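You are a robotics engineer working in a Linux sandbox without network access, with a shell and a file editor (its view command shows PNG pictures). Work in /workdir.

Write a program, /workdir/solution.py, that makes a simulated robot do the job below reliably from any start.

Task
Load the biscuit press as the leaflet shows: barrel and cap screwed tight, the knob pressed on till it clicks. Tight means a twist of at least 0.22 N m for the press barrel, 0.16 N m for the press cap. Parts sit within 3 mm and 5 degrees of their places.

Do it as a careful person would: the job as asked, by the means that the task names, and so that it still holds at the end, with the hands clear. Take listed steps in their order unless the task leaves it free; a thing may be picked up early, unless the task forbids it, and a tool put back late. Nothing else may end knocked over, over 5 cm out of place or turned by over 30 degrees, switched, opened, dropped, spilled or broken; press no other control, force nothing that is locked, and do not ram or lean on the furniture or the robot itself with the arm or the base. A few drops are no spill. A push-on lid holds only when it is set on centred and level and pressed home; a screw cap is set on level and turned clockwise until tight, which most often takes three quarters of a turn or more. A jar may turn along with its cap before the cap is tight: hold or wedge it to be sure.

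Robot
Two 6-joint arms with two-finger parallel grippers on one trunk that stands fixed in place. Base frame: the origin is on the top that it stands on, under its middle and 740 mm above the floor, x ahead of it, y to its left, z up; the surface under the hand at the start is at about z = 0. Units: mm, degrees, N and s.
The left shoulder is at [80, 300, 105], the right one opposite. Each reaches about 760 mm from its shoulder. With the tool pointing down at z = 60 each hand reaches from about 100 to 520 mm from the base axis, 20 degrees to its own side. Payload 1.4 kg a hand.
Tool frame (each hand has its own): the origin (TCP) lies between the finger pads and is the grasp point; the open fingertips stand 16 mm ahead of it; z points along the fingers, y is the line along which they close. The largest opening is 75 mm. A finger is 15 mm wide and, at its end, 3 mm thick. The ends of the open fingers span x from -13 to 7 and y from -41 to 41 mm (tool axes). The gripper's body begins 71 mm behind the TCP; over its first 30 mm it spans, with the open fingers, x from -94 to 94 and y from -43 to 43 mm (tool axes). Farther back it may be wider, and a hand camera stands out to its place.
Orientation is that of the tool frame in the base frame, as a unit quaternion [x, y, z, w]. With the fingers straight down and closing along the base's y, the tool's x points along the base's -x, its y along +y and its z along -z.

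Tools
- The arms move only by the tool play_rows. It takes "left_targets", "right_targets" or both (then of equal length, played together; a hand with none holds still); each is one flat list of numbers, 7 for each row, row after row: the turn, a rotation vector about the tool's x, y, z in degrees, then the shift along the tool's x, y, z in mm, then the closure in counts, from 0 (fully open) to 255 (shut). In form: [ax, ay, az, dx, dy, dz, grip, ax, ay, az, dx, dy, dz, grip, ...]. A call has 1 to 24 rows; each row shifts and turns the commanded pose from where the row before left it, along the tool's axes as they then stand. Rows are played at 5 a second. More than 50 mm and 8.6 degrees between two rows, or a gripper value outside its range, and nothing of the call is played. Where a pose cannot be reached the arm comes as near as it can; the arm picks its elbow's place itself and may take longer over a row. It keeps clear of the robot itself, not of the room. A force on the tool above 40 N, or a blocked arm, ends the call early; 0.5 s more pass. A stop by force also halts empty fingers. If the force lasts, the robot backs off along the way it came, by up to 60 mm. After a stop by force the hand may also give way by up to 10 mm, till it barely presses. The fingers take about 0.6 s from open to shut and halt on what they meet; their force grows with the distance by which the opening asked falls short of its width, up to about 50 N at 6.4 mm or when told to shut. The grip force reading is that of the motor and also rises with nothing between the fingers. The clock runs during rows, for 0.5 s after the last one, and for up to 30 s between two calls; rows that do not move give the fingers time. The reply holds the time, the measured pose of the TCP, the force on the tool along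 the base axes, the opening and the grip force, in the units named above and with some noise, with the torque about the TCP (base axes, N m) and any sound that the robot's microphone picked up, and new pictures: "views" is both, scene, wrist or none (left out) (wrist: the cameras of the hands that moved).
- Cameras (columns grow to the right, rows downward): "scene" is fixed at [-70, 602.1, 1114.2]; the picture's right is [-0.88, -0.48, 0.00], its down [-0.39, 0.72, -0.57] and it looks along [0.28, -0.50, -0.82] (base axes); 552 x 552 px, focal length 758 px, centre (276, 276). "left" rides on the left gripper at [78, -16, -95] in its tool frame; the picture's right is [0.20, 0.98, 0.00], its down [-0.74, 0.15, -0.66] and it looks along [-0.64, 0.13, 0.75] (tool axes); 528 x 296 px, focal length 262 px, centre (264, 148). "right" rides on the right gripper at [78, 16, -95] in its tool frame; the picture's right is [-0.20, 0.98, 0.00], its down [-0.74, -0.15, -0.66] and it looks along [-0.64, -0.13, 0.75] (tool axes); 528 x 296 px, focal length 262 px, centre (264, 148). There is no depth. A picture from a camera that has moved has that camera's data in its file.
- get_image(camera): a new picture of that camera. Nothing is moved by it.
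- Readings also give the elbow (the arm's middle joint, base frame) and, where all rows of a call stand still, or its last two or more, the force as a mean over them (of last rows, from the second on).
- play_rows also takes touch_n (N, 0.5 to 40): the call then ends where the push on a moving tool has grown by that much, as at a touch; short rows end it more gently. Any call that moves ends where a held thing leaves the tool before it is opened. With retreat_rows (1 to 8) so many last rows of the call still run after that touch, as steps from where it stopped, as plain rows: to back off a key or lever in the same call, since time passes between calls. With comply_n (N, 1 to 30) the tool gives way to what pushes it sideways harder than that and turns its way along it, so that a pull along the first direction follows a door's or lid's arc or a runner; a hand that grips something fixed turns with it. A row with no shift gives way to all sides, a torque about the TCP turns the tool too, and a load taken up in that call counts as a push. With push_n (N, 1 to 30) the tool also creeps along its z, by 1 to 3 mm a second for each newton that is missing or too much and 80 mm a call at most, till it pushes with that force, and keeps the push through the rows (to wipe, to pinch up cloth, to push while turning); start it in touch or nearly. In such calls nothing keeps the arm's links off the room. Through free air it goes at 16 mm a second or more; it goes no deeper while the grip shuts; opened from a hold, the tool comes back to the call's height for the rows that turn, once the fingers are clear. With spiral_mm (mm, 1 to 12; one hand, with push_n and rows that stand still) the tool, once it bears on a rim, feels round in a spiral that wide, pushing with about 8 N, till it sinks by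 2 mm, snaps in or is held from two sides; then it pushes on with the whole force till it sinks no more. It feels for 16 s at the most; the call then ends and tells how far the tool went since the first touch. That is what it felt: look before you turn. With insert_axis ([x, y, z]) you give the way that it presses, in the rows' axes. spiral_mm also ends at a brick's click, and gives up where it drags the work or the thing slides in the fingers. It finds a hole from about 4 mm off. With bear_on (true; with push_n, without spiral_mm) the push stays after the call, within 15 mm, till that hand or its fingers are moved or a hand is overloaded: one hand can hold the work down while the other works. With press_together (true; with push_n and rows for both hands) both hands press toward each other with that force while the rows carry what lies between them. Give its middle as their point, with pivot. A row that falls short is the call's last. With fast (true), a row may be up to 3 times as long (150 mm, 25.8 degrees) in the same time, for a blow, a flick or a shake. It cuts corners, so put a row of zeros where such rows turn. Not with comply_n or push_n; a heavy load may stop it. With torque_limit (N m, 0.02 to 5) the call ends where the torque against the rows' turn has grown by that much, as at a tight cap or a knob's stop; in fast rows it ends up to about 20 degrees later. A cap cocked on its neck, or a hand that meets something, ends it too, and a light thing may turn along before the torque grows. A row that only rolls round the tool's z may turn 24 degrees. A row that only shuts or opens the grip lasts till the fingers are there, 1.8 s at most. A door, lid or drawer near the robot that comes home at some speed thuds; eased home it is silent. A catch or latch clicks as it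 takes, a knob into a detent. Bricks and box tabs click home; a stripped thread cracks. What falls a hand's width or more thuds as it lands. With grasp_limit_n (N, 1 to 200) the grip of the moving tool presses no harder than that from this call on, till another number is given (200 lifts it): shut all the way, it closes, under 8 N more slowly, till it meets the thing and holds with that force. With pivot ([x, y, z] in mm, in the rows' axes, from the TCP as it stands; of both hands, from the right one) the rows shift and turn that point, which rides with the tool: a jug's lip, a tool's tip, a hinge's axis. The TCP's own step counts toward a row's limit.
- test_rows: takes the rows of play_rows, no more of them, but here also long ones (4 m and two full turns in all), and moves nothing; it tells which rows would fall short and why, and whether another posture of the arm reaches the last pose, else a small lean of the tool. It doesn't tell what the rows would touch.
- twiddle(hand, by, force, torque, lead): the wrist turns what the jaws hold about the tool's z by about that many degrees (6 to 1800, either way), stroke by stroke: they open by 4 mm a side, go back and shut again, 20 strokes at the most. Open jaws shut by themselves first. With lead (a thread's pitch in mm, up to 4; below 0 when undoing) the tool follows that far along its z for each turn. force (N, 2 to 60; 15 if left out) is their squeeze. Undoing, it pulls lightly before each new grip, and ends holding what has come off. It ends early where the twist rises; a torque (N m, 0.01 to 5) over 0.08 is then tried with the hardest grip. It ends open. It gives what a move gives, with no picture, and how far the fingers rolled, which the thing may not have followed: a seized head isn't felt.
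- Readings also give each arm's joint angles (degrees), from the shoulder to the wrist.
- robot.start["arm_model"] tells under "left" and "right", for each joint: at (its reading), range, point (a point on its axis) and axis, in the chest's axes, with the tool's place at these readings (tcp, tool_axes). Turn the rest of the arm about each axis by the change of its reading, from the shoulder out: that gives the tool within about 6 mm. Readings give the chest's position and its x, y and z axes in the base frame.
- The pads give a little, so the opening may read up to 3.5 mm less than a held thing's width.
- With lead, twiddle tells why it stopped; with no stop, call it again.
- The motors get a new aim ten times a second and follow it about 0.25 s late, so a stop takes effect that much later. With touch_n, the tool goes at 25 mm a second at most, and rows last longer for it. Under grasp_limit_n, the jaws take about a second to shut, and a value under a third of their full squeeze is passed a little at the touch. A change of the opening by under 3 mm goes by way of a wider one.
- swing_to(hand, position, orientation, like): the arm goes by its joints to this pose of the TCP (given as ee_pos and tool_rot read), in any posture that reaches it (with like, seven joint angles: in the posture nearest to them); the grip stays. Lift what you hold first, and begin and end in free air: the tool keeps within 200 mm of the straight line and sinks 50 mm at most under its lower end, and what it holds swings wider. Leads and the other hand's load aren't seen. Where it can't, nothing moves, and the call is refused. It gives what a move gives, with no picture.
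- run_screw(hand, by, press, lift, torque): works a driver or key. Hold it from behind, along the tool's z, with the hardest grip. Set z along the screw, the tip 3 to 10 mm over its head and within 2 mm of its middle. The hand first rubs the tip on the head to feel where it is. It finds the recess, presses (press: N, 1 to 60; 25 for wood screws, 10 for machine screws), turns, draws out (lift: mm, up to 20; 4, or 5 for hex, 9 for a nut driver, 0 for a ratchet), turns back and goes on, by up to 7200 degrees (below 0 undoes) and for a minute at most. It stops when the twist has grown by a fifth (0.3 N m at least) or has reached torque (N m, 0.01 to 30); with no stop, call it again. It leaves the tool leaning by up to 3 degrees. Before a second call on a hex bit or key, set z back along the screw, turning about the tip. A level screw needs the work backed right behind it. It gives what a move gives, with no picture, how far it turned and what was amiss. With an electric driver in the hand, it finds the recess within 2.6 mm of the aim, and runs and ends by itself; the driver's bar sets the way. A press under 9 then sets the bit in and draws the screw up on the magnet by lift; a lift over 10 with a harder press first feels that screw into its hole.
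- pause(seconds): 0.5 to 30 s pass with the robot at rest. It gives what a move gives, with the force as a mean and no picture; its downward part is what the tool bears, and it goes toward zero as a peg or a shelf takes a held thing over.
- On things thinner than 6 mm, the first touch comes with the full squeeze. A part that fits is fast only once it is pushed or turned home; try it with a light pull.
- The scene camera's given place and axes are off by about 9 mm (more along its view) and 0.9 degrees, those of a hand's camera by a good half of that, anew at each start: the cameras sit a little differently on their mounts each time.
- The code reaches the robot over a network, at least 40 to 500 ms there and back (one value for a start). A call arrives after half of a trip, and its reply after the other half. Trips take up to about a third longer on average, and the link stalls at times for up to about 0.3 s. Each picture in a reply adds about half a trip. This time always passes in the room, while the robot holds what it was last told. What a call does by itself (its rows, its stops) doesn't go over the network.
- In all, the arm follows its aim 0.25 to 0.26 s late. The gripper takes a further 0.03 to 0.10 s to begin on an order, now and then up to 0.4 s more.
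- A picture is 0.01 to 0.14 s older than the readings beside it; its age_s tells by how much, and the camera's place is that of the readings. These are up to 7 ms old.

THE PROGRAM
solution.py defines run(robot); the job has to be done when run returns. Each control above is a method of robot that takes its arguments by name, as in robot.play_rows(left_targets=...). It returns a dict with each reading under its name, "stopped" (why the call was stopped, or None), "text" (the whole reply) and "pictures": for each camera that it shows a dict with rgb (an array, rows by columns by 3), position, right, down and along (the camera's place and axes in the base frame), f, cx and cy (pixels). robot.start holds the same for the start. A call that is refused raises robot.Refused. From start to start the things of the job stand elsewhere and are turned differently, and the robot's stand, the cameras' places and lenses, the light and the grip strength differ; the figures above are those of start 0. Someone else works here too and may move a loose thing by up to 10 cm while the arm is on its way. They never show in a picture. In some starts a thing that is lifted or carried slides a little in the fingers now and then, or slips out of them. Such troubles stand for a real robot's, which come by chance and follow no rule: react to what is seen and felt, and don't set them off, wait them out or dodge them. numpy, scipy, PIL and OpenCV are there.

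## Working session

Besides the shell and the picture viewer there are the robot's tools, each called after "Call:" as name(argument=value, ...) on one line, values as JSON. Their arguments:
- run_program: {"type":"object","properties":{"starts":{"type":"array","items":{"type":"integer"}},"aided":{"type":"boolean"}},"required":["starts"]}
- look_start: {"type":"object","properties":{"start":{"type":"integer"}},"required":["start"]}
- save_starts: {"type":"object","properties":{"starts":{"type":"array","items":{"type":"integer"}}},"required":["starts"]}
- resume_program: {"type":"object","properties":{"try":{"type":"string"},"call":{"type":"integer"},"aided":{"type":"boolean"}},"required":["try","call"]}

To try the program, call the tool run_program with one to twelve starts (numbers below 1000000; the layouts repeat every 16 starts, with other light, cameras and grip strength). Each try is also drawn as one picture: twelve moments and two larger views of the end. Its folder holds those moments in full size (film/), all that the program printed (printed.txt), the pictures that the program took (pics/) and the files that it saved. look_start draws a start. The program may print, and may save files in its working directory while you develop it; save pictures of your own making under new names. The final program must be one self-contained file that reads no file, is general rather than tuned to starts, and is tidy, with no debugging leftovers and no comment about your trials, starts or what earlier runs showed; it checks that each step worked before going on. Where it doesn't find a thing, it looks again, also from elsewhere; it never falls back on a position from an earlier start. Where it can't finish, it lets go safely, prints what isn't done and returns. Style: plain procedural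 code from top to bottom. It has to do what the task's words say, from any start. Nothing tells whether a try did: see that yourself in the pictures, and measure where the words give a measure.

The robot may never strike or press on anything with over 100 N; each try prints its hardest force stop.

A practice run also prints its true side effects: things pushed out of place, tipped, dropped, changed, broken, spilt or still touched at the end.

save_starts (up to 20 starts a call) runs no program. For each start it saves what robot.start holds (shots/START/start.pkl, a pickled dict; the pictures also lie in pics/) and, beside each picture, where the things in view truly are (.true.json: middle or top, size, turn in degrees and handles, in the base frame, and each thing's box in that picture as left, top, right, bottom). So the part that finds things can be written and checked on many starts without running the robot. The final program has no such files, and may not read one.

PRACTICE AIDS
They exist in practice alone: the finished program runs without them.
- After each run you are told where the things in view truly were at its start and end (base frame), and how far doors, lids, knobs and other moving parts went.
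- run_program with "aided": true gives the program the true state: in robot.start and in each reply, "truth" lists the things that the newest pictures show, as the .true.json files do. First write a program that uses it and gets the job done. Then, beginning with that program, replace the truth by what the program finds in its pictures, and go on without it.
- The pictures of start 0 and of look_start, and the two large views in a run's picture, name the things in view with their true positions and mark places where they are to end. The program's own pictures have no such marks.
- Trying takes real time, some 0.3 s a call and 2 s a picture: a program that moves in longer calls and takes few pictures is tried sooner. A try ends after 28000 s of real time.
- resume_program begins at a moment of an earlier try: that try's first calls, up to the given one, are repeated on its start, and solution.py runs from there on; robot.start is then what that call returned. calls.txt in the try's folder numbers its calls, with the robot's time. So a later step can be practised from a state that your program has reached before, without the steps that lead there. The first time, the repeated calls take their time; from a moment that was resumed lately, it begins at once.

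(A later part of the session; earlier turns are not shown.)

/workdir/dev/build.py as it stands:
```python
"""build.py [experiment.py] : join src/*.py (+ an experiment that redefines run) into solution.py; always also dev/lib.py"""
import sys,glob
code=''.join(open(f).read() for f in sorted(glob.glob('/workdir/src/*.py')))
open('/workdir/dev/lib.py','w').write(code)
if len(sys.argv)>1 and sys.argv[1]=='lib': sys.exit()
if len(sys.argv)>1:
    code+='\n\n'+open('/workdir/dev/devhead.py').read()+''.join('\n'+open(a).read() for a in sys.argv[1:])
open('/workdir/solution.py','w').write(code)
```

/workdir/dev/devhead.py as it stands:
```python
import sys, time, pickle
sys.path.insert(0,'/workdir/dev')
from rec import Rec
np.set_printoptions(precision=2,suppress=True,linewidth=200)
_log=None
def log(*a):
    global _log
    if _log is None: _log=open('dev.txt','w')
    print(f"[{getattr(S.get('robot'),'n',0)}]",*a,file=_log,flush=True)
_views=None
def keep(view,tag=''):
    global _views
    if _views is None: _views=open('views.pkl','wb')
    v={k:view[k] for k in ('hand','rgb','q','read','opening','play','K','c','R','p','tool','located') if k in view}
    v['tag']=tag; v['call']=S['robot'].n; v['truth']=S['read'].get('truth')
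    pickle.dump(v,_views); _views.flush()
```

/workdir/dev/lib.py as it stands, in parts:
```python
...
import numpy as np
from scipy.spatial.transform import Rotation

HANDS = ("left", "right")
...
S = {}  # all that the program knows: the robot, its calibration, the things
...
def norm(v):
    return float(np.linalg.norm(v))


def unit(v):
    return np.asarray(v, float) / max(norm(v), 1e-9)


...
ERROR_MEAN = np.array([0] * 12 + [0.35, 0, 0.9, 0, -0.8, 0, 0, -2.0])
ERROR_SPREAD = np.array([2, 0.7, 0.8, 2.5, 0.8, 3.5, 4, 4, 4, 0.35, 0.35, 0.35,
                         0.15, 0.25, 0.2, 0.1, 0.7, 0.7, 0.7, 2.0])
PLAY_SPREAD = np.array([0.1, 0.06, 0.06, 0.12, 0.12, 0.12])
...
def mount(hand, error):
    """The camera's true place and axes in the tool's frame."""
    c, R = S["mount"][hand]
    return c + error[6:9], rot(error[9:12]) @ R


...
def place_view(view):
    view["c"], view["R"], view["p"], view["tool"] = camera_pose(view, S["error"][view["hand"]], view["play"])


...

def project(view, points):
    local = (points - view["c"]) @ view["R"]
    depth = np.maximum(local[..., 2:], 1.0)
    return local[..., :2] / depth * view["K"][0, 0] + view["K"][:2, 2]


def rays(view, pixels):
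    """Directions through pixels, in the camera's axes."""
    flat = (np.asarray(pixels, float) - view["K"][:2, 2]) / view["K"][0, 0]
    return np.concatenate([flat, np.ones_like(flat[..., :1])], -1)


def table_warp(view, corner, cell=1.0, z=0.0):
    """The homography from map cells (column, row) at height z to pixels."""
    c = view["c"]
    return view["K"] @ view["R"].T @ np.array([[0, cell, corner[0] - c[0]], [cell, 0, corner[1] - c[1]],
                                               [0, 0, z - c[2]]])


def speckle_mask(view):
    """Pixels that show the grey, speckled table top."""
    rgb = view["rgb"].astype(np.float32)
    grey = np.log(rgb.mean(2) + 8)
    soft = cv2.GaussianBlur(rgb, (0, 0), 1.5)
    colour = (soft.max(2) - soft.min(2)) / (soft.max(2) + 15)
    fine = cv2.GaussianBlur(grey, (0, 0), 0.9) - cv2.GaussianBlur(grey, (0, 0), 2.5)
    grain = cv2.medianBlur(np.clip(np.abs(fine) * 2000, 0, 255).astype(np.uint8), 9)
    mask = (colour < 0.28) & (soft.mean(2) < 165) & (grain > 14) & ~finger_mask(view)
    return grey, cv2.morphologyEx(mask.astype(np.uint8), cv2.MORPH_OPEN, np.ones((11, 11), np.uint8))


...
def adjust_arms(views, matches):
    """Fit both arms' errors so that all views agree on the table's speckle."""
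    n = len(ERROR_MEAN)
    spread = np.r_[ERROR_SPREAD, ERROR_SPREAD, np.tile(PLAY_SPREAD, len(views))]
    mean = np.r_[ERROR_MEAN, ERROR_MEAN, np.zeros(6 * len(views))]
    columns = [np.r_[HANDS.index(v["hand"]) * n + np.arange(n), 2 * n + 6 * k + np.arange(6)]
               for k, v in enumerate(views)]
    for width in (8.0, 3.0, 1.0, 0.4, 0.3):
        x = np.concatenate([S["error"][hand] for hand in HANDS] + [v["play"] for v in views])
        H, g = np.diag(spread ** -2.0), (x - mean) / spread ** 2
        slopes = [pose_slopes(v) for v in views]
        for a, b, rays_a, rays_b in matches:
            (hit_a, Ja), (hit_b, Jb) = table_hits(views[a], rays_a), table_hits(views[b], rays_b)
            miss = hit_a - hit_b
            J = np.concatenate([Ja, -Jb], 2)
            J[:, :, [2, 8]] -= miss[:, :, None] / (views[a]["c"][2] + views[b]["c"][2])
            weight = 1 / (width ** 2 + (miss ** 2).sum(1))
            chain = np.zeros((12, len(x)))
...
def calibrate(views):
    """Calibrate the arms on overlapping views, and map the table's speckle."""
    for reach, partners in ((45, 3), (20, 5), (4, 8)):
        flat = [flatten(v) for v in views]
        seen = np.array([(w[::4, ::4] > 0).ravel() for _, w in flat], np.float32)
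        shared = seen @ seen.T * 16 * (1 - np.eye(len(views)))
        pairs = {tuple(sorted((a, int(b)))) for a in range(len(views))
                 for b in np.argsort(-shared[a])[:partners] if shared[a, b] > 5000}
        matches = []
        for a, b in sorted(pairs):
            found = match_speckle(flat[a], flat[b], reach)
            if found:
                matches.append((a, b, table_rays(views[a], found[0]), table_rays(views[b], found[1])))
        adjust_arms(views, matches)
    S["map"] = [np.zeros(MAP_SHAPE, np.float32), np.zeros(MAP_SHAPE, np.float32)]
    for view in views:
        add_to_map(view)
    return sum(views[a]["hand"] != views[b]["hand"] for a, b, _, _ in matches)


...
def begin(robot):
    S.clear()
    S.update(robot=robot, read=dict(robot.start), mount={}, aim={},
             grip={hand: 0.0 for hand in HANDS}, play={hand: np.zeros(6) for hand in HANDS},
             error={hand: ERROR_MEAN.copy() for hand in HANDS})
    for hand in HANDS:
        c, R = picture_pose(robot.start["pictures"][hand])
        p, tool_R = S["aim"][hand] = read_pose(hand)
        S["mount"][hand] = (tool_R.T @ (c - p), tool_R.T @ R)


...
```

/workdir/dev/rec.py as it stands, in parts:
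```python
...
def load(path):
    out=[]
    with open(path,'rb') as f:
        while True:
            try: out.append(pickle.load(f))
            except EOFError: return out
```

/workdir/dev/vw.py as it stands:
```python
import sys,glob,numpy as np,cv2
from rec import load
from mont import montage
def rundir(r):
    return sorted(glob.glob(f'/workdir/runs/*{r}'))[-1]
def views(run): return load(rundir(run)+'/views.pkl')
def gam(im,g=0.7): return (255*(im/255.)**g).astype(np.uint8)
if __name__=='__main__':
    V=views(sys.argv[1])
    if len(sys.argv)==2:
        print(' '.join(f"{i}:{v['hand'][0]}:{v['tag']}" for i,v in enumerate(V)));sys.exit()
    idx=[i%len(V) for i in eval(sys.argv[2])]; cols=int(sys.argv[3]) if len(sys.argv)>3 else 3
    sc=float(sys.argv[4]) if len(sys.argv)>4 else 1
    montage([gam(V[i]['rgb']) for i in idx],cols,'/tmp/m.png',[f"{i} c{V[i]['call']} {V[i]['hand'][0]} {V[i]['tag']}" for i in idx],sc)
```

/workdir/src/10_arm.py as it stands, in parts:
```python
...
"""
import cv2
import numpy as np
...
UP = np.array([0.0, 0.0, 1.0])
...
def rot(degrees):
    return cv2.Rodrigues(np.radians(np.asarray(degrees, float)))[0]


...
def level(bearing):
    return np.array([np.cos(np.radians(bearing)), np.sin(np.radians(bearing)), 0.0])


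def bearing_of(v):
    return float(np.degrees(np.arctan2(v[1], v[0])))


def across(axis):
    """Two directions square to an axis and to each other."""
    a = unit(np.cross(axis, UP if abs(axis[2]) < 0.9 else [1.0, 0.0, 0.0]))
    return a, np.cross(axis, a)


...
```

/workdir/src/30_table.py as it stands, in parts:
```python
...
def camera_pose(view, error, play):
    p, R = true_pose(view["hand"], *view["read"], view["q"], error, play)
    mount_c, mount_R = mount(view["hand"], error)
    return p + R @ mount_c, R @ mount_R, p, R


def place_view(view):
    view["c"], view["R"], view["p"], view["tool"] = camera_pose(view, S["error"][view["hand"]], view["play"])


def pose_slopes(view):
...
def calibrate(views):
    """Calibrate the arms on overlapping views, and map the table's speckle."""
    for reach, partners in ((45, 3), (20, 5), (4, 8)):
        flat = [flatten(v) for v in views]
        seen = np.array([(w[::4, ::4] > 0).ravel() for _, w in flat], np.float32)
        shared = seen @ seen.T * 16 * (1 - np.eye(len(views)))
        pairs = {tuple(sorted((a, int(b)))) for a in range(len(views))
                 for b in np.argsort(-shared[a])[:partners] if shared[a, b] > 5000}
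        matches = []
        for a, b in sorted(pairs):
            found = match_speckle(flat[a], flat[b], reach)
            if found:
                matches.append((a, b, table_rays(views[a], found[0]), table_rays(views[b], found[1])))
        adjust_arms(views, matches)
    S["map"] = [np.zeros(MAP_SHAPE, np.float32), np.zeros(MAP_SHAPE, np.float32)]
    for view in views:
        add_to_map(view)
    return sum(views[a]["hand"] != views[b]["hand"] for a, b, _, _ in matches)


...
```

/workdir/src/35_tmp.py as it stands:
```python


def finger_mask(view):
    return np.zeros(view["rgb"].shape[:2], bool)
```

View /tmp/m.png

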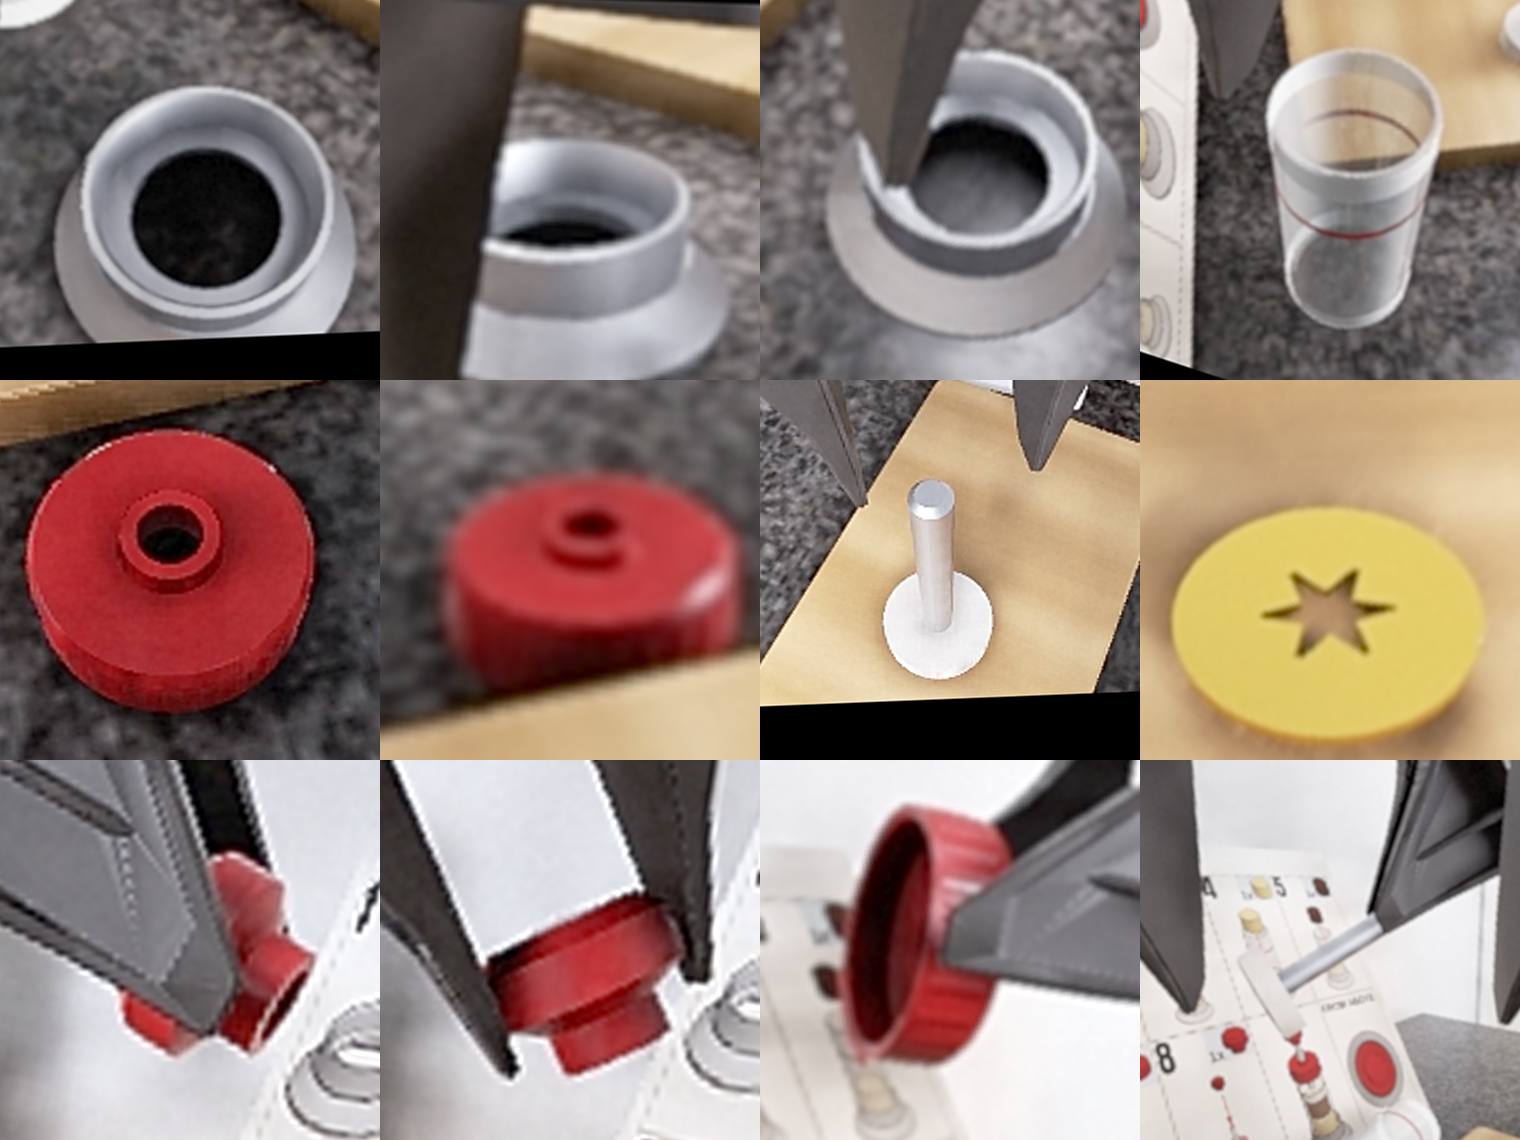

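```bash
cd /workdir; rm src/35_tmp.py; cat > src/25_edges.py <<'E'


# ---------------------------------------------------------------- pictures

FINGER_PIECES = np.array([[(7, 0, 16), (-7, 0, 16), (7, 2.5, 16), (-7, 2.5, 16),
                           (7, 0, -11), (-31, 0, -11), (7, 6.5, -11), (-31, 6.5, -11)],
                          [(7, 0, -11), (-31, 0, -11), (7, 6.5, -11), (-31, 6.5, -11),
                           (7, 0, -55), (-92, 0, -55), (7, 24, -53), (-92, 24, -55)],
                          [(7, 0, -53), (-92, 0, -53), (7, 24, -53), (-92, 24, -53),
                           (7, 0, -70), (-92, 0, -70), (7, 24, -70), (-92, 24, -70)]], float)
FINGER_RAIL = np.array([(x, y, z) for x in (7, -94) for y in (-60, 60) for z in (-61, -85)], float)


def project(view, points):
    local = (points - view["c"]) @ view["R"]
    depth = np.maximum(local[..., 2:], 1.0)
    return local[..., :2] / depth * view["K"][0, 0] + view["K"][:2, 2]


def rays(view, pixels):
    """Directions through pixels, in the camera's axes."""
    flat = (np.asarray(pixels, float) - view["K"][:2, 2]) / view["K"][0, 0]
    return np.concatenate([flat, np.ones_like(flat[..., :1])], -1)


def paint_hull(mask, view, points):
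    pixels = np.clip(project(view, points), -3000, 3000)
    cv2.fillConvexPoly(mask, cv2.convexHull(np.round(pixels).astype(np.int32)), 1)


def finger_mask(view):
    """Pixels that a hand's own fingers hide from its camera."""
    if "fingers" not in view:
        mask = np.zeros(view["rgb"].shape[:2], np.uint8)
        pieces = [(piece + [0, view["opening"] / 2, 0]) * [1, s, 1] for piece in FINGER_PIECES for s in (1, -1)]
        for piece in pieces + [FINGER_RAIL]:
            paint_hull(mask, view, view["p"] + piece @ view["tool"].T)
        view["fingers"] = cv2.dilate(mask, np.ones((7, 7), np.uint8)) > 0
    return view["fingers"]


def in_sight(hidden, pixels, margin=3):
    h, w = hidden.shape
    column, row = np.round(np.clip(pixels, 0, [w - 1, h - 1])).astype(int).reshape(-1, 2).T
    inside = (column >= margin) & (column < w - margin) & (row >= margin) & (row < h - margin)
    return (inside & ~hidden[row, column]).reshape(pixels.shape[:-1])


def sample(image, pixels):
    grid = np.asarray(pixels, np.float32)
    rows = grid.reshape(len(grid), -1, 2)
    values = cv2.remap(image, rows, None, cv2.INTER_LINEAR, borderMode=cv2.BORDER_REPLICATE)
    return values.reshape(grid.shape[:-1] + image.shape[2:])


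def shades(view):
    """Lightness and two colour differences, on which edges are measured."""
    if "shades" not in view:
        rgb = 60 * np.log(cv2.GaussianBlur(view["rgb"].astype(np.float32), (0, 0), 0.7) + 40)
        view["shades"] = rgb @ np.array([[1 / 3, 1.5, 0.6], [1 / 3, -1.5, 0.6], [1 / 3, 0, -1.2]], np.float32)
    return view["shades"]


def edge_normals(view, points, directions):
    """Where edge points show, the picture's normals there, and the pixels
    that each moves along its normal for a millimetre along x, y and z."""
    pixels = project(view, points)
    along = project(view, points + 0.1 * directions) - pixels
    normals = along[:, ::-1] * [-1, 1] / np.maximum(np.linalg.norm(along, axis=1, keepdims=True), 1e-9)
    slopes = [((project(view, points + 0.1 * e) - pixels) * normals).sum(1) / 0.1 for e in np.eye(3)]
    return pixels, normals, np.array(slopes).T


def find_edges(view, pixels, normals, width):
    """For each point, how far along its normal the likeliest edge lies, and how clear it is."""
    t = np.arange(-np.ceil(4 * width) - 3, np.ceil(4 * width) + 4) / 2
    line = pixels[:, None] + t[:, None] * normals[:, None]
    along = normals[:, None, ::-1] * [1, -1]
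    values = sum(sample(shades(view), line + k * along) for k in (-1.5, 0, 1.5)) / 3
    slope = np.linalg.norm(values[:, 2:] - values[:, :-2], axis=2)
    before, here, after, t = slope[:, :-2], slope[:, 1:-1], slope[:, 2:], t[2:-2]
    clear = here ** 2 / (here ** 2 + 16.0) * ((here >= before) & (here > after))
    best = np.argmax(clear * np.exp(-0.5 * (t / width) ** 2), axis=1)
    pick = np.arange(len(best)), best
    shift = 0.25 * (before[pick] - after[pick]) / np.minimum(before[pick] - 2 * here[pick] + after[pick], -1e-6)
    return t[best] + np.clip(shift, -0.25, 0.25), clear[pick]


def edge_field(view):
    """Each pixel's edge strength and doubled edge direction, for quick searches."""
    if "field" not in view:
        soft = cv2.GaussianBlur(shades(view), (0, 0), 0.9)
        gx, gy = (cv2.Sobel(soft, cv2.CV_32F, k, 1 - k) / 8 for k in (1, 0))
        field = np.dstack([(gx * gx - gy * gy).sum(2), (2 * gx * gy).sum(2)])
        field /= (gx * gx + gy * gy).sum(2)[:, :, None] + 9
        view["field"] = cv2.GaussianBlur(field, (0, 0), 1.0)
    return view["field"]


def edge_agreement(view, pixels, normals):
    """From 1, where an edge runs square to the normal, to -1, where one runs along it."""
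    field = sample(edge_field(view), pixels)
    nx, ny = normals[..., 0], normals[..., 1]
    return field[..., 0] * (nx * nx - ny * ny) + field[..., 1] * 2 * nx * ny
E
python3 - <<'E'
import re
s=open('/workdir/src/30_table.py').read()
a=s.index('def project(view, points):');b=s.index('def table_warp(')
s=s[:a]+s[b:]
s=s.replace('''def speckle_mask(view):''','''def calibrate_mount(hand, views):
    """Find the camera's place on its mount from the outline of the shut fingers."""
    corners = np.array([(-18, -40), (-6.5, -11), (-2, 15.5), (2, 15.5), (6.5, -11), (18, -40)], float)
    points, directions = [], []
    for a, b, n in zip(corners, corners[1:], (12, 14, 8, 14, 12)):
        points += [np.r_[6.5, a + (b - a) * k] for k in np.linspace(0.15, 0.85, n)]
        directions += [np.r_[0, unit(b - a)]] * n
    points, directions = np.array(points), np.array(directions)
    view = {"rgb": np.mean([v["rgb"] for v in views], 0), "K": views[0]["K"]}
    error, prior = ERROR_MEAN.copy(), np.diag(ERROR_SPREAD ** -2.0)
    view["c"], view["R"] = mount(hand, error)
    normals = edge_normals(view, points, directions)[1]
    shifts = np.mgrid[-12:13:3, -14:14.1:0.7, -22:22.1:1.0].reshape(3, -1).T
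    agreement = edge_agreement(view, project(view, points - shifts[:, None]), normals)
    error[6:9] = shifts[np.argmax(agreement.mean(1))]
    for width in (3, 3, 2, 2, 1.5, 1.5):
        view["c"], view["R"] = mount(hand, error)
        pixels, normals, slopes = edge_normals(view, points, directions)
        miss, clear = find_edges(view, pixels, normals, width)
        J = np.zeros((len(points), len(error)))
        J[:, 6:9], J[:, 9:12] = -slopes, -np.radians(np.cross(points - view["c"], slopes))
        weight = 0.5 * clear / (1 + (2 * miss / width) ** 2)
        H = prior + (J.T * weight) @ J
        error = error + np.linalg.solve(H, J.T @ (weight * miss) - prior @ (error - ERROR_MEAN))
    S["prior"][hand], S["error"][hand] = (error.copy(), H), error


def speckle_mask(view):''')
s=s.replace('''    spread = np.r_[ERROR_SPREAD, ERROR_SPREAD, np.tile(PLAY_SPREAD, len(views))]
    mean = np.r_[ERROR_MEAN, ERROR_MEAN, np.zeros(6 * len(views))]
''','''    prior = block_diag(*[S["prior"][hand][1] for hand in HANDS], np.diag(np.tile(PLAY_SPREAD, len(views)) ** -2.0))
    mean = np.concatenate([S["prior"][hand][0] for hand in HANDS] + [np.zeros(6 * len(views))])
''')
s=s.replace('H, g = np.diag(spread ** -2.0), (x - mean) / spread ** 2','H, g = prior.copy(), prior @ (x - mean)')
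s=s.replace('''    """Calibrate the arms on overlapping views, and map the table's speckle."""
''','''    """Calibrate the arms on overlapping views, and map the table's speckle."""
    for hand in HANDS:
        calibrate_mount(hand, [v for v in views if v["hand"] == hand and v["opening"] < 2])
    for view in views:
        place_view(view)
''')
s=s.replace('mount={}, aim={},','mount={}, aim={}, prior={},')
open('/workdir/src/30_table.py','w').write(s)
s=open('/workdir/src/10_arm.py').read()
s=s.replace('from scipy.spatial.transform','from scipy.linalg import block_diag\nfrom scipy.spatial.transform')
s=s.replace('''[2, 0.7, 0.8, 2.5, 0.8, 3.5, 4, 4, 4, 0.35, 0.35, 0.35,
                         0.15, 0.25, 0.2, 0.1, 0.7, 0.7, 0.7, 2.0]''','''[2, 0.7, 0.8, 3, 2, 3, 4, 4, 4, 0.5, 0.5, 0.5,
                         0.15, 0.25, 0.2, 0.1, 0.7, 0.5, 0.5, 2.0]''')
open('/workdir/src/10_arm.py','w').write(s)
E
cd dev; python3 build.py lib; cat > offl.py <<'E'
"""offline helpers: rebuild S and views from a run"""
from lib import *
import lib,pickle,time,os
from vw import *
from rec import load
np.set_printoptions(precision=2,suppress=True,linewidth=200)
SH={'press foot ring':'ring','star disc':'disc','plain dough roll':'plain','cocoa dough roll':'cocoa','press plunger':'plunger','press barrel':'barrel','press cap':'cap','plunger knob':'knob','dough board':'DB','press parts board':'PB','biscuit press leaflet':'L'}
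RUNS=['007_start16','007_start17','007_start18','005_start3','007_start20','007_start21','007_start22','007_start23','007_start24']+[f'008_start{k}' for k in range(25,32)]
def setup(run):
    with open(rundir(run)+'/log.pkl','rb') as f: st=pickle.load(f)[2]
    class R0: start=st
    begin(R0); return st
def truth(run,n=60):
    T={}
    with open(rundir(run)+'/log.pkl','rb') as f:
        for i in range(n):
            try: r=pickle.load(f)[2]
            except EOFError: break
            for t in r.get('truth') or []:
                if t['name'] in SH: T.setdefault(SH[t['name']],t)
    return T
def recal(run,force=False,n=16):
    fn=f'/workdir/dev/cache/{run}.pkl'
    if os.path.exists(fn) and not force:
        V,s=pickle.load(open(fn,'rb'));S.clear();S.update(s);return V
    setup(run);V=views(run)[:n]
    for v in V: v['play']=np.zeros(6);place_view(v)
    calibrate(V)
    V=[{k:v[k] for k in ('hand','rgb','q','read','opening','play','K','c','R','p','tool')} for v in V]
    os.makedirs('/workdir/dev/cache',exist_ok=True)
    pickle.dump((V,{k:v for k,v in S.items() if k not in('robot','read')}),open(fn,'wb'))
    return V
E
cat > t1.py <<'E'
from offl import *
import sys
for run in RUNS[int(sys.argv[1])::2]:
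    t=time.time();V=recal(run,True)
    for h in HANDS: print(run[4:],h[0],'fing',S['prior'][h][0][6:12].round(1),'all',S['error'][h].round(1),round(time.time()-t))
E
export OMP_NUM_THREADS=1 OPENBLAS_NUM_THREADS=1; (python3 t1.py 0 >/tmp/a.txt 2>&1 &  python3 t1.py 1 >/tmp/b.txt 2>&1; wait); cat /tmp/a.txt /tmp/b.txt | sed 's/  */ /g'
```

```text
start16 l fing [ 4.4 1.5 1.3 -0.2 0.2 -0. ] all [-0.8 0.2 -0.3 -0.3 0.3 -0.6 -2.9 3.1 10. -0.2 0.6 0.2 0.3 -0.1 0.9 -0. -0.9 0. 0.6 -0.6] 12
start16 r fing [ 3. -4.2 -1.3 0.3 0.1 0.1] all [ 0.7 -0. -0.5 -2.4 -1.5 0. 0.9 -5.4 2.4 0.5 0.1 -0.8 0.3 -0.1 0.9 -0.1 -0.5 -0. -0.6 0.4] 12
start18 l fing [ 1.4 4.5 -2.6 -0.2 0.1 -0.1] all [-1.8 -0.1 0.3 5.8 -0.9 -2.5 -0. 4.6 -0.7 -0.2 0.2 -0.2 0.3 0. 0.9 0.2 -0.5 0. -0. -3. ] 11
start18 r fing [ 2.6 -0.1 -0.9 -0.2 0.1 0.1] all [ 1.6 0.6 0.2 0.5 -0.7 -3.7 3.5 0.1 -1.1 -0.3 -0.3 0.3 0.3 0. 0.9 -0. -1.5 -0. 0. -1.5] 11
start20 l fing [ 3.2 -3.9 0.3 0.6 0.1 -0. ] all [-2.4 0.1 0.1 4. -0.4 -1.2 2. -0.9 2.6 1.4 0.1 1. 0.3 0. 0.9 -0.1 -0.9 0. 0.1 -2.3] 10
start20 r fing [ 1.9 4.3 -1.1 0. 0.2 -0.1] all [ 2.1 -0.5 -0.6 0.2 0.4 4.5 3.1 4.4 -1.1 0.3 -0.3 -0.5 0.3 -0.1 0.9 -0. -0. -0. -0.1 -0.2] 10
start22 l fing [ 4.5 -2.9 -0.1 -0. 0.3 0.1] all [-1.8 -0.1 0.5 3. 0.7 0.9 3.7 -2.5 1.7 -0.2 0.2 0.3 0.3 0. 0.9 -0.1 -0.9 0. 0.7 -2. ] 11
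start22 r fing [ 2.3 -5.8 -3.2 0.1 0.2 0.1] all [ 2.3 0.4 -0.2 -2. 0.3 2.5 3.8 -6. -4.1 0.3 -0.1 -0.2 0.3 -0.1 0.9 0.1 -1. -0. -0.7 -0.2] 11
start24 l fing [-1.5 0.1 0.9 -0.4 -0.2 0. ] all [ 0.5 0.1 -0.1 -1.3 0.3 -1.4 -6.5 1.2 8.7 -0.5 -0.3 0.2 0.3 -0. 0.9 0. -0.8 -0. 0.8 -0.1] 12
start24 r fing [ 3.8 1.3 -0.2 -0. 0.2 -0. ] all [-0.2 0.5 -0.1 -0.7 0.1 5.1 1.6 -0.5 2.8 -0.1 0.4 -0.9 0.3 -0.1 0.9 0. -1.3 0. -0.8 -1.1] 12
start26 l fing [-2.1 -2.9 0.3 -0.3 -0.2 0.1] all [ 1.3 -0.2 -0.9 -2.6 -0.8 1.9 -8.4 -1. 9.6 -0.3 -0.1 0.3 0.4 -0.1 0.9 0.2 -0.2 -0. 0.7 -0.2] 11
start26 r fing [-2.6 4.5 -5. -0.3 0.2 -0.1] all [-1.3 -0. 0.1 0.2 0.9 3.4 -5. 4.1 -3.1 -0.6 0.6 0.3 0.3 -0. 0.9 0.1 -0.7 0. -0.7 -0.3] 11
start28 l fing [ 0.5 2.4 -3.1 -0. 0. -0.1] all [-1.5 0.1 -0.4 0.2 -1.2 -0.2 0.6 2.3 -2.8 -0.3 -0.1 0.2 0.4 -0.1 0.9 -0. -0.8 0. 1.2 -0.8] 12
start28 r fing [ 4.7 1.2 -1.7 -0.2 0.4 -0. ] all [ 0.9 -0.3 -0.4 -2.4 -0.8 1.8 5.4 1. -2.3 -0.2 0.3 -0.3 0.2 -0.1 0.9 0.1 -0.2 -0. -1.2 0.9] 12
start30 l fing [ 2.6 1.4 -0.9 0. 0. -0.1] all [-1.4 0.2 -0.5 -1.6 0.2 -1.4 1.2 2.5 2. 0.1 -0.2 0.5 0.4 -0.1 0.9 0. -0.9 0. 0.5 -1.1] 10
start30 r fing [ 1.7 -2. -3.2 -0.1 0.1 0.1] all [ 1.5 -0.3 -0.2 -5.4 -1.2 -0.1 4. -2.1 -4.9 -0.2 -0.4 -0.1 0.2 -0.1 0.8 -0.1 -0.3 -0. -0.5 1.6] 10
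start17 l fing [ 0.4 -0.6 -0.9 0. -0.1 -0. ] all [-2. -0.2 0.1 2.3 -3. 3.1 -4.7 2. 6.9 0.2 -0. 0.9 0.3 -0.1 0.9 0.1 -0.4 0. 1.5 -1.2] 12
start17 r fing [-8.9 5.4 -4.5 -0.1 -0.4 -0.1] all [ 1.9 0.4 -0.2 -0.9 1.9 2.3 -14.4 4.1 3.3 -0.3 -0.1 0.4 0.3 -0.1 0.9 0.2 -1. -0. -1.5 -0.2] 12
start3 l fing [-0.5 2.8 -0.4 0.1 -0.2 -0.1] all [-0.9 0.1 -0.3 3.1 0.2 2.1 -6.1 4.7 9.2 0.3 -0.5 0.2 0.4 -0.1 0.9 -0.1 -0.8 0. 0.3 -2.7] 11
start3 r fing [ 0.6 2.4 -1.6 -0.2 0.1 -0. ] all [ 0.7 -0.1 -0.1 0.6 -0.8 -0.8 -2.2 0.3 2.6 -0.4 0.1 -0.7 0.3 -0. 0.9 -0. -0.6 -0. -0.3 -0.9] 11
start21 l fing [ 2.4 -2.9 4.2 -0.4 0. 0.1] all [ 0.8 0. -0.3 -2.6 2. -2.7 -4.4 -1.2 12.9 -0.6 0.3 0.3 0.4 0. 0.9 -0.1 -1.1 0. -1. -1.3] 9
start21 r fing [ 2.4 -1.3 -0.8 -0.1 -0.1 0.1] all [ 0.9 0.6 -0.7 -2.3 2.7 3.5 3.5 -1.3 -0.4 0.1 -0.7 -0.1 0.4 -0. 0.9 0.1 -1.2 -0. 1. -0.4] 9
start23 l fing [ 1. -3.2 -1.8 0. 0.1 0.1] all [-0.1 -0.3 -0.2 2.1 2.2 0.8 2.9 -3.9 -3.4 -0.1 -0.3 0.1 0.5 0. 0.9 -0.1 -0.6 -0. -0.4 -2.4] 12
start23 r fing [ 1.3 1.4 0.2 0.3 0.1 -0.1] all [ 0.2 0.3 -0.1 0.2 -1.4 -1.5 -1.9 -0.2 4.5 0.3 0.2 -0.8 0.4 0. 0.9 -0. -1.1 0. 0.4 -1.8] 12
start25 l fing [ 1.4 -0.8 0.3 0.3 -0.1 -0.1] all [-1.1 0.5 -0.3 1.9 2.3 -2.8 -1.9 0.6 5. 0.4 -0. 0.3 0.4 0. 0.9 -0. -1.3 0. -1.1 -1.7] 11
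start25 r fing [-0.6 5. -2.4 0. 0.1 -0.1] all [ 2. 0.2 -0.2 -3.1 -0. -0.6 -2.5 6. -0.6 0.3 0.3 0.7 0.3 0. 0.8 0. -1. -0. 1.1 0.7] 11
start27 l fing [ 8.7 -1.5 3.5 0.1 0.4 -0. ] all [-1.7 0.1 -0.2 3. 1.2 0.4 9.9 -1.6 3. -0.2 0.1 0.3 0.4 0. 0.9 -0. -0.7 0. -0.9 -1.6] 11
start27 r fing [-1.4 0.6 -5.1 0.1 0.1 -0. ] all [ 3.5 0.2 -0.4 -2.6 4.4 2.8 1.5 1.6 -7.8 0.4 -0.3 -0.1 0.4 -0. 0.9 -0. -1.2 -0. 0.9 -1.3] 11
start29 l fing [ 3. -0.4 -0.9 0.1 0.1 -0. ] all [ 1.5 0.2 -0.1 -2. 0.9 1.7 1.6 -0.5 0.8 -0. 0.2 -0.2 0.4 -0.1 0.9 -0. -1. -0. 1. 0.1] 12
start29 r fing [ 3.5 2. 0.4 0.2 0.2 -0. ] all [-0.9 0.6 0.3 0.3 1. 5.1 4.5 2.2 -0.3 0.6 0.1 -0.5 0.4 -0. 0.9 0. -1.8 0. -1. -2.7] 12
start31 l fing [-0.8 -3.2 -1.4 -0.1 0.1 0.1] all [-2.4 -0. 0.1 6.5 0.6 0.2 -3.6 -1.8 3. -0.1 0.1 0.6 0.4 0.1 0.9 -0.1 -0.5 0. -1.3 -3.6] 12
start31 r fing [-0.3 3.1 -2.2 0. 0. -0.1] all [ 2. 0.3 -0.5 1. -0.9 -2.4 -3. 1.4 2.5 0.1 -0.1 -0.8 0.4 0. 0.9 -0.1 -1. -0. 1.3 -0.9] 12
```

```bash
cd /workdir; python3 - <<'E'
s=open('/workdir/src/30_table.py').read()
a=s.index('def calibrate_mount(');b=s.index('def speckle_mask(')
s=s[:a]+'''def calibrate_mount(hand, views):
    """What the outline of the shut fingers tells of the camera's place on its mount."""
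    corners = np.array([(-18, -40), (-6.5, -11), (-2, 15.5), (2, 15.5), (6.5, -11), (18, -40)], float)
    points, directions = [], []
    for a, b, n in zip(corners, corners[1:], (12, 14, 8, 14, 12)):
        points += [np.r_[6.5, a + (b - a) * k] for k in np.linspace(0.15, 0.85, n)]
        directions += [np.r_[0, unit(b - a)]] * n
    points, directions = np.array(points), np.array(directions)
    view = {"rgb": np.mean([v["rgb"] for v in views], 0), "K": views[0]["K"]}
    error, prior = S["error"][hand], np.diag(ERROR_SPREAD ** -2.0)
    view["c"], view["R"] = mount(hand, error)
    normals = edge_normals(view, points, directions)[1]
    shifts = np.mgrid[-12:12.1:0.5, -12:12.1:0.5].reshape(2, -1).T @ view["R"].T[:2]
    error[6:9] += shifts[np.argmax(edge_agreement(view, project(view, points - shifts[:, None]), normals).mean(1))]
    for width in (3, 2, 1.5):
        view["c"], view["R"] = mount(hand, error)
        pixels, normals, slopes = edge_normals(view, points, directions)
        miss, clear = find_edges(view, pixels, normals, width)
        J = np.zeros((len(points), len(error)))
        J[:, 6:9], J[:, 9:12] = -slopes, -np.radians(np.cross(points - view["c"], slopes))
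        weighted = J.T * (0.5 * clear / (1 + (2 * miss / width) ** 2))
        H = prior + weighted @ J
        S["prior"][hand] = np.linalg.solve(H, prior @ ERROR_MEAN + weighted @ (miss + J @ error)), H
        error += np.linalg.solve(H, weighted @ miss)


'''+s[b:]
s=s.replace('''    for hand in HANDS:
        calibrate_mount(hand, [v for v in views if v["hand"] == hand and v["opening"] < 2])
    for view in views:
        place_view(view)
    for reach, partners in ((45, 3), (20, 5), (4, 8)):
''','''    for reach, partners in ((45, 3), (20, 5), (4, 8)):
        for hand in HANDS:
            calibrate_mount(hand, [v for v in views if v["hand"] == hand and v["opening"] < 2])
        for view in views:
            place_view(view)
''')
s=s.replace('''    view["c"], view["R"], view["p"], view["tool"] = camera_pose(view, S["error"][view["hand"]], view["play"])
''','''    view["c"], view["R"], view["p"], view["tool"] = camera_pose(view, S["error"][view["hand"]], view["play"])
    view.pop("fingers", None)
''')
s=s.replace('prior = block_diag(','prior = block_diag(')
open('/workdir/src/30_table.py','w').write(s)
s=open('/workdir/src/10_arm.py').read()
s=s.replace('3, 2, 3, 4, 4, 4,','3, 2, 3, 5, 3, 5,')
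open('/workdir/src/10_arm.py','w').write(s)
E
cat > src/40_shapes.py <<'E'


# ------------------------------------------------------- the parts' shapes

# Each part is round. Its section is a polygon of (radius, height) corners.
ROLL = [(0, 0), (20, 0), (21, 1.5), (21, 28.5), (20, 30), (0, 30)]
SECTIONS = {
    "ring": [(41, 0), (41, 1.5), (30, 15), (30, 30), (27, 30), (27, 17), (20, 17), (20, 14), (38, 0)],
    "disc": [(0, 0), (25, 0), (25, 2), (0, 2)],
    "barrel": [(26, 0), (26, 10), (26, 75), (26, 100), (26, 110), (23.5, 110), (23.5, 0)],
    "plain roll": ROLL,
    "cocoa roll": ROLL,
    "plunger": [(0, 0), (22, 0), (22, 8), (6, 8), (6, 103), (4.5, 105), (0, 105)],
    "cap": [(27, 0), (30, 0), (30, 19), (10, 19), (10, 24), (6.5, 24), (6.5, 16), (27, 16)],
    "knob": [(6.3, 0), (11, 0), (11, 10), (15, 10), (19, 14), (19, 22), (15, 26), (0, 26), (0, 12), (6.3, 12)],
}
HEIGHT = {name: float(max(z for _, z in section)) for name, section in SECTIONS.items()}
RADIUS = {name: float(max(r for r, _ in section)) for name, section in SECTIONS.items()}


def new_part(name, at, axis=UP):
    """A part whose foot's middle is at a place, with its axis from foot to top."""
    return {"name": name, "at": np.array(at, float), "axis": unit(axis)}


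def on_axis(part, height):
    return part["at"] + height * part["axis"]


def middle(part):
    return on_axis(part, HEIGHT[part["name"]] / 2)


def part_axes(part):
    return np.array([*across(part["axis"]), part["axis"]])


def circle(radius, height, n):
    turn = (np.arange(n) + 0.5) * 2 * np.pi / n
    return np.c_[radius * np.cos(turn), radius * np.sin(turn), np.full(n, float(height))]


def corner_points(part, n=16):
    rims = [circle(r, z, n) for r, z in SECTIONS[part["name"]] if r > 0]
    return part["at"] + np.concatenate(rims) @ part_axes(part)


@cache
def solid(name):
    """A part's section as a grid of quarter millimetres, a little thinned."""
    grid = np.zeros((480, 200), np.uint8)
    cv2.fillPoly(grid, [np.round(4 * np.array(SECTIONS[name]) + [0, 4]).astype(np.int32)], 1)
    return cv2.erode(grid, np.ones((3, 3), np.uint8)) > 0


def inside(name, local):
    column = np.minimum(4 * np.hypot(local[..., 0], local[..., 1]) + 0.5, 199).astype(int)
    return solid(name)[np.clip(4 * local[..., 2] + 4.5, 0, 479).astype(int), column]


def outline(part, eye, spacing=4.0):
    """Points on a part's rims and flanks as seen from a place, and the edges' directions."""
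    name, axes = part["name"], part_axes(part)
    section, eye = SECTIONS[name], axes @ (eye - part["at"])
    points, directions = [], []
    for (r0, z0), (r1, z1) in zip(section, section[1:] + section[:1]):
        if r0 > 0:
            rim = circle(r0, z0, int(6.3 * r0 / spacing) + 3)
            points.append(rim)
            directions.append(np.cross(UP, rim) / r0)
        if abs(z1 - z0) > 3 and r0 > 0:
            cosine = (r0 - (r1 - r0) * (z0 - eye[2]) / (z1 - z0)) / (np.hypot(eye[0], eye[1]) + 1e-6)
            n = int(abs(z1 - z0) / spacing) + 1
            for side in (1, -1) if abs(cosine) < 1 else ():
                out = level(bearing_of(eye) + side * np.degrees(np.arccos(cosine)))
                run = (r1 - r0) * out + (z1 - z0) * UP
                points.append(r0 * out + z0 * UP + (np.arange(n)[:, None] + 0.5) / n * run)
                directions.append(np.tile(unit(run), (n, 1)))
    points, directions = np.concatenate(points), np.concatenate(directions)
    if name != "barrel":
        way = (eye - points) / np.linalg.norm(eye - points, axis=1, keepdims=True)
        shown = ~inside(name, points[:, None] + way[:, None] * np.arange(1, 80, 1.5)[:, None]).any(1)
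        points, directions = points[shown], directions[shown]
    return part["at"] + points @ axes, directions @ axes


def fit_part(part, views, hidden, spread, axes=np.eye(3), widths=(5, 4, 3, 2, 1.5, 1.2)):
    """Fit a part's outline to the views' edges.

    spread tells how far its middle may shift along the given axes and turn about
    them. The result tells in "fit" how well its outline is borne out.
    """
    start, moved = middle(part), np.zeros(6)
    frame = block_diag(axes, axes)
    prior = frame @ np.diag(np.asarray(spread, float) ** -2) @ frame.T
    fitted = dict(part)
    for width in widths:
        H, g, support = prior.copy(), -prior @ moved, []
        for view, mask in zip(views, hidden):
            points, directions = outline(fitted, view["c"])
            pixels, normals, slopes = edge_normals(view, points, directions)
            shown = in_sight(mask, pixels)
            if shown.sum() < 8:
                continue
            miss, clear = find_edges(view, pixels[shown], normals[shown], width)
            J = np.c_[slopes[shown], np.radians(np.cross(points[shown] - middle(fitted), slopes[shown]))]
            near = clear / (1 + (2 * miss / width) ** 2)
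            H += (J.T * near) @ J / width ** 2
            g += J.T @ (near * miss) / width ** 2
            support.append(near)
        moved += np.linalg.solve(H, g)
        axis = rot(moved[3:]) @ part["axis"]
        fitted.update(axis=axis, at=start + moved[:3] - HEIGHT[part["name"]] / 2 * axis)
    fitted["fit"] = float(np.concatenate(support + [np.zeros(20)]).mean())
    return fitted
E
sed -i 's/^import cv2$/from functools import cache\n\nimport cv2/' src/10_arm.py
cd dev; python3 build.py lib; python3 --version
export OMP_NUM_THREADS=1 OPENBLAS_NUM_THREADS=1; (python3 t1.py 0 >/tmp/a.txt 2>&1 &  python3 t1.py 1 >/tmp/b.txt 2>&1; wait); cat /tmp/a.txt /tmp/b.txt | sed 's/  */ /g' | cut -d' ' -f1,2,11-30 | head -8
cat > t2.py <<'E'
from offl import *
NM={'plain':'plain roll','cocoa':'cocoa roll'}
for run in RUNS:
    V=recal(run);T=truth(run);out=[]
    for k,t in T.items():
        n=NM.get(k,k)
        if n not in SECTIONS or t['tilt']: continue
        p=new_part(n,[*t['centre'][:2],t['foot_top_z'][0]])
        vs=[v for v in V if norm(v['c']-middle(p))<430 and in_sight(finger_mask(v),project(v,middle(p)[None]))[0]]
        f=fit_part(p,vs,[finger_mask(v) for v in vs],[10,10,10,3,3,3])
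        d=middle(f)-middle(p)
        out.append(f"{k[:4]}{len(vs)}({d[0]:.1f},{d[1]:.1f},{d[2]:.1f}){f['fit']:.2f}")
    print(run[4:],' '.join(sorted(out)))
E
time python3 t2.py
```

```text
Python 3.13.15
start16 l ] all [-0.8 0.2 -0.5 -0.1 0.3 -0.6 -3.1 3. 10.3 -0.2 0.6 0.2 0.4 -0.1 0.9 -0. -0.9 0.
start16 r all [ 0.6 0. -0.5 -2.4 -1.5 -0.2 1. -5.1 2.1 0.5 0.1 -0.7 0.3 -0.1 0.9 -0.1 -0.5 -0.
start18 l all [-1.7 -0.1 0.4 5.8 -0.9 -2.5 -0.1 4.6 -0.7 -0.2 0.2 -0.2 0.3 0. 0.9 0.2 -0.4 0. -0.1
start18 r all [ 1.6 0.6 0.2 0.5 -0.7 -3.6 3.5 0.1 -1.1 -0.3 -0.3 0.3 0.4 0. 0.9 -0. -1.5 -0.
start20 l ] all [-2.5 0.1 0. 4. -0.3 -1.4 2. -1.3 2.5 1.5 0.1 0.9 0.3 0. 0.9 -0.1 -0.9 0.
start20 r all [ 2.1 -0.4 -0.7 0.2 0.4 4.6 3.3 4.3 -1.2 0.3 -0.3 -0.6 0.3 -0.1 0.9 -0. -0. -0.
start22 l all [-1.8 -0.1 0.4 3.2 0.6 1. 3.7 -2.4 1.8 -0.2 0.2 0.4 0.4 0. 0.9 -0.1 -1. 0. 0.7
start22 r all [ 2.4 0.4 -0.2 -2. 0.3 2.4 3.8 -5.9 -4. 0.3 -0.1 -0.2 0.3 -0.1 0.9 0.1 -1. -0.
start16 barr5(3.0,1.0,0.7)0.21 coco5(5.8,3.4,-0.6)0.49 disc3(3.6,5.5,-1.4)0.55 knob4(-0.7,3.3,3.5)0.33 plai5(0.7,6.1,0.6)0.51 plun4(5.9,3.1,0.6)0.22 ring4(1.9,2.0,0.1)0.21
start17 barr2(-1.4,2.1,1.1)0.36 cap4(-3.4,3.7,-0.0)0.55 coco4(-7.6,1.0,1.2)0.30 disc5(-4.8,-0.1,-1.1)0.64 knob2(-0.7,4.1,0.1)0.27 plai5(-3.2,0.5,-0.4)0.55 plun4(1.4,2.9,3.4)0.34 ring4(-0.8,-0.1,-0.2)0.52
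start18 barr5(-2.9,1.1,0.5)0.12 cap2(2.1,-0.5,-0.1)0.14 coco2(-3.7,1.2,2.6)0.10 disc4(-1.4,1.5,0.4)0.12 knob4(-4.2,1.8,1.7)0.21 plun4(-1.8,2.1,2.0)0.20 ring3(-1.1,0.2,0.5)0.21
start3 barr4(-6.0,3.1,1.0)0.19 cap5(-3.4,2.8,-0.5)0.55 coco2(-3.4,4.1,4.4)0.17 disc4(-10.2,2.3,-0.9)0.59 knob4(-3.5,-0.8,1.3)0.17 plai3(-4.2,0.4,-0.2)0.20 plun5(-5.6,2.7,2.0)0.39 ring5(-2.2,0.8,-0.1)0.22
start20 barr5(-0.8,2.0,1.9)0.11 cap3(-0.9,2.4,1.4)0.12 coco4(2.6,5.0,-2.1)0.17 disc4(4.2,-1.2,-3.0)0.07 knob5(-4.8,6.6,0.9)0.29 plun4(-2.9,2.2,4.7)0.26 ring5(-1.2,-0.5,2.4)0.16
start21 barr2(0.7,0.4,1.0)0.17 disc5(10.7,1.1,-0.8)0.56 knob4(9.2,1.3,-0.0)0.40 plai4(10.4,1.1,0.4)0.54 plun5(5.9,-1.5,-0.9)0.30 ring5(0.5,0.0,1.2)0.21
start22 barr4(-0.0,3.2,2.5)0.18 cap4(3.9,-2.3,-2.0)0.16 coco6(-3.4,2.6,1.4)0.20 disc5(3.1,-0.6,-3.0)0.07 plai2(-0.6,4.3,5.1)0.15 plun3(0.7,3.5,2.5)0.47 ring4(-0.8,1.2,-0.6)0.24
start23 cap4(-3.8,2.2,0.5)0.34 coco5(-5.4,4.2,-0.7)0.51 disc4(-7.4,4.5,-0.7)0.65 knob4(-5.5,4.9,0.3)0.51 plun4(-5.1,3.8,1.0)0.41 ring4(-5.7,3.6,-0.1)0.44
start24 coco3(2.6,0.2,-0.7)0.46 disc5(3.8,0.4,-0.7)0.66 plai4(3.2,0.0,-0.5)0.46 plun4(-0.4,0.1,1.9)0.39 ring5(1.8,1.1,0.1)0.53
start25 barr5(0.9,5.1,1.1)0.26 coco4(0.4,3.8,4.3)0.11 disc4(2.8,-0.7,-2.9)0.07 plai4(3.5,12.6,0.2)0.46 plun5(-1.1,4.7,2.8)0.22 ring4(-2.8,0.8,2.8)0.20
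start26 cap2(4.1,-5.6,-1.3)0.32 coco3(5.5,-3.5,-1.2)0.26 disc3(-5.7,-2.4,2.5)0.12 knob3(3.2,-1.9,1.1)0.15 plai5(-4.5,-0.5,6.8)0.15 plun5(3.1,-5.5,0.6)0.41 ring4(-0.4,0.0,0.9)0.18
start27 barr4(2.3,7.9,-0.1)0.22 cap4(-2.8,4.1,1.8)0.22 coco4(-7.4,4.4,-0.3)0.40 disc5(-1.1,2.4,-1.4)0.06 knob4(-1.5,6.1,-3.6)0.25 plai7(-2.3,0.6,2.9)0.12 plun3(0.9,-0.0,-0.4)0.17 ring3(5.0,0.9,-5.6)0.17
start28 barr3(4.1,2.9,0.5)0.22 coco4(8.5,8.1,-0.8)0.43 disc5(1.2,4.3,-1.4)0.59 knob5(2.6,4.3,1.2)0.31 plun3(-0.8,0.6,0.7)0.17 ring3(3.5,4.6,-0.0)0.31
start29 barr4(-0.7,-1.9,0.2)0.29 cap4(-3.9,-4.8,0.6)0.44 coco0(0.0,0.0,0.0)0.00 disc5(6.5,-3.4,-1.0)0.63 knob5(4.3,-4.7,1.6)0.27 plai4(3.3,-2.3,0.2)0.52 plun4(0.8,-1.6,0.9)0.32 ring3(3.4,-6.5,-1.5)0.49
start30 barr4(2.6,-0.7,-1.6)0.13 coco3(3.9,0.9,0.1)0.15 disc4(3.7,4.0,2.8)0.09 plai4(0.8,1.4,-3.3)0.16 plun2(1.6,-0.5,1.5)0.14 ring3(1.0,0.6,0.3)0.20
start31 barr3(-5.7,-0.6,4.6)0.10 cap3(1.4,-0.5,-0.6)0.17 coco3(-2.3,1.2,0.5)0.15 disc5(1.0,-1.8,0.9)0.08 plai6(1.5,0.3,-0.5)0.17 plun5(1.8,1.5,-6.1)0.13 ring3(-1.6,0.9,1.7)0.20
real	0m5.469s
user	0m5.259s
sys	0m0.144s
```

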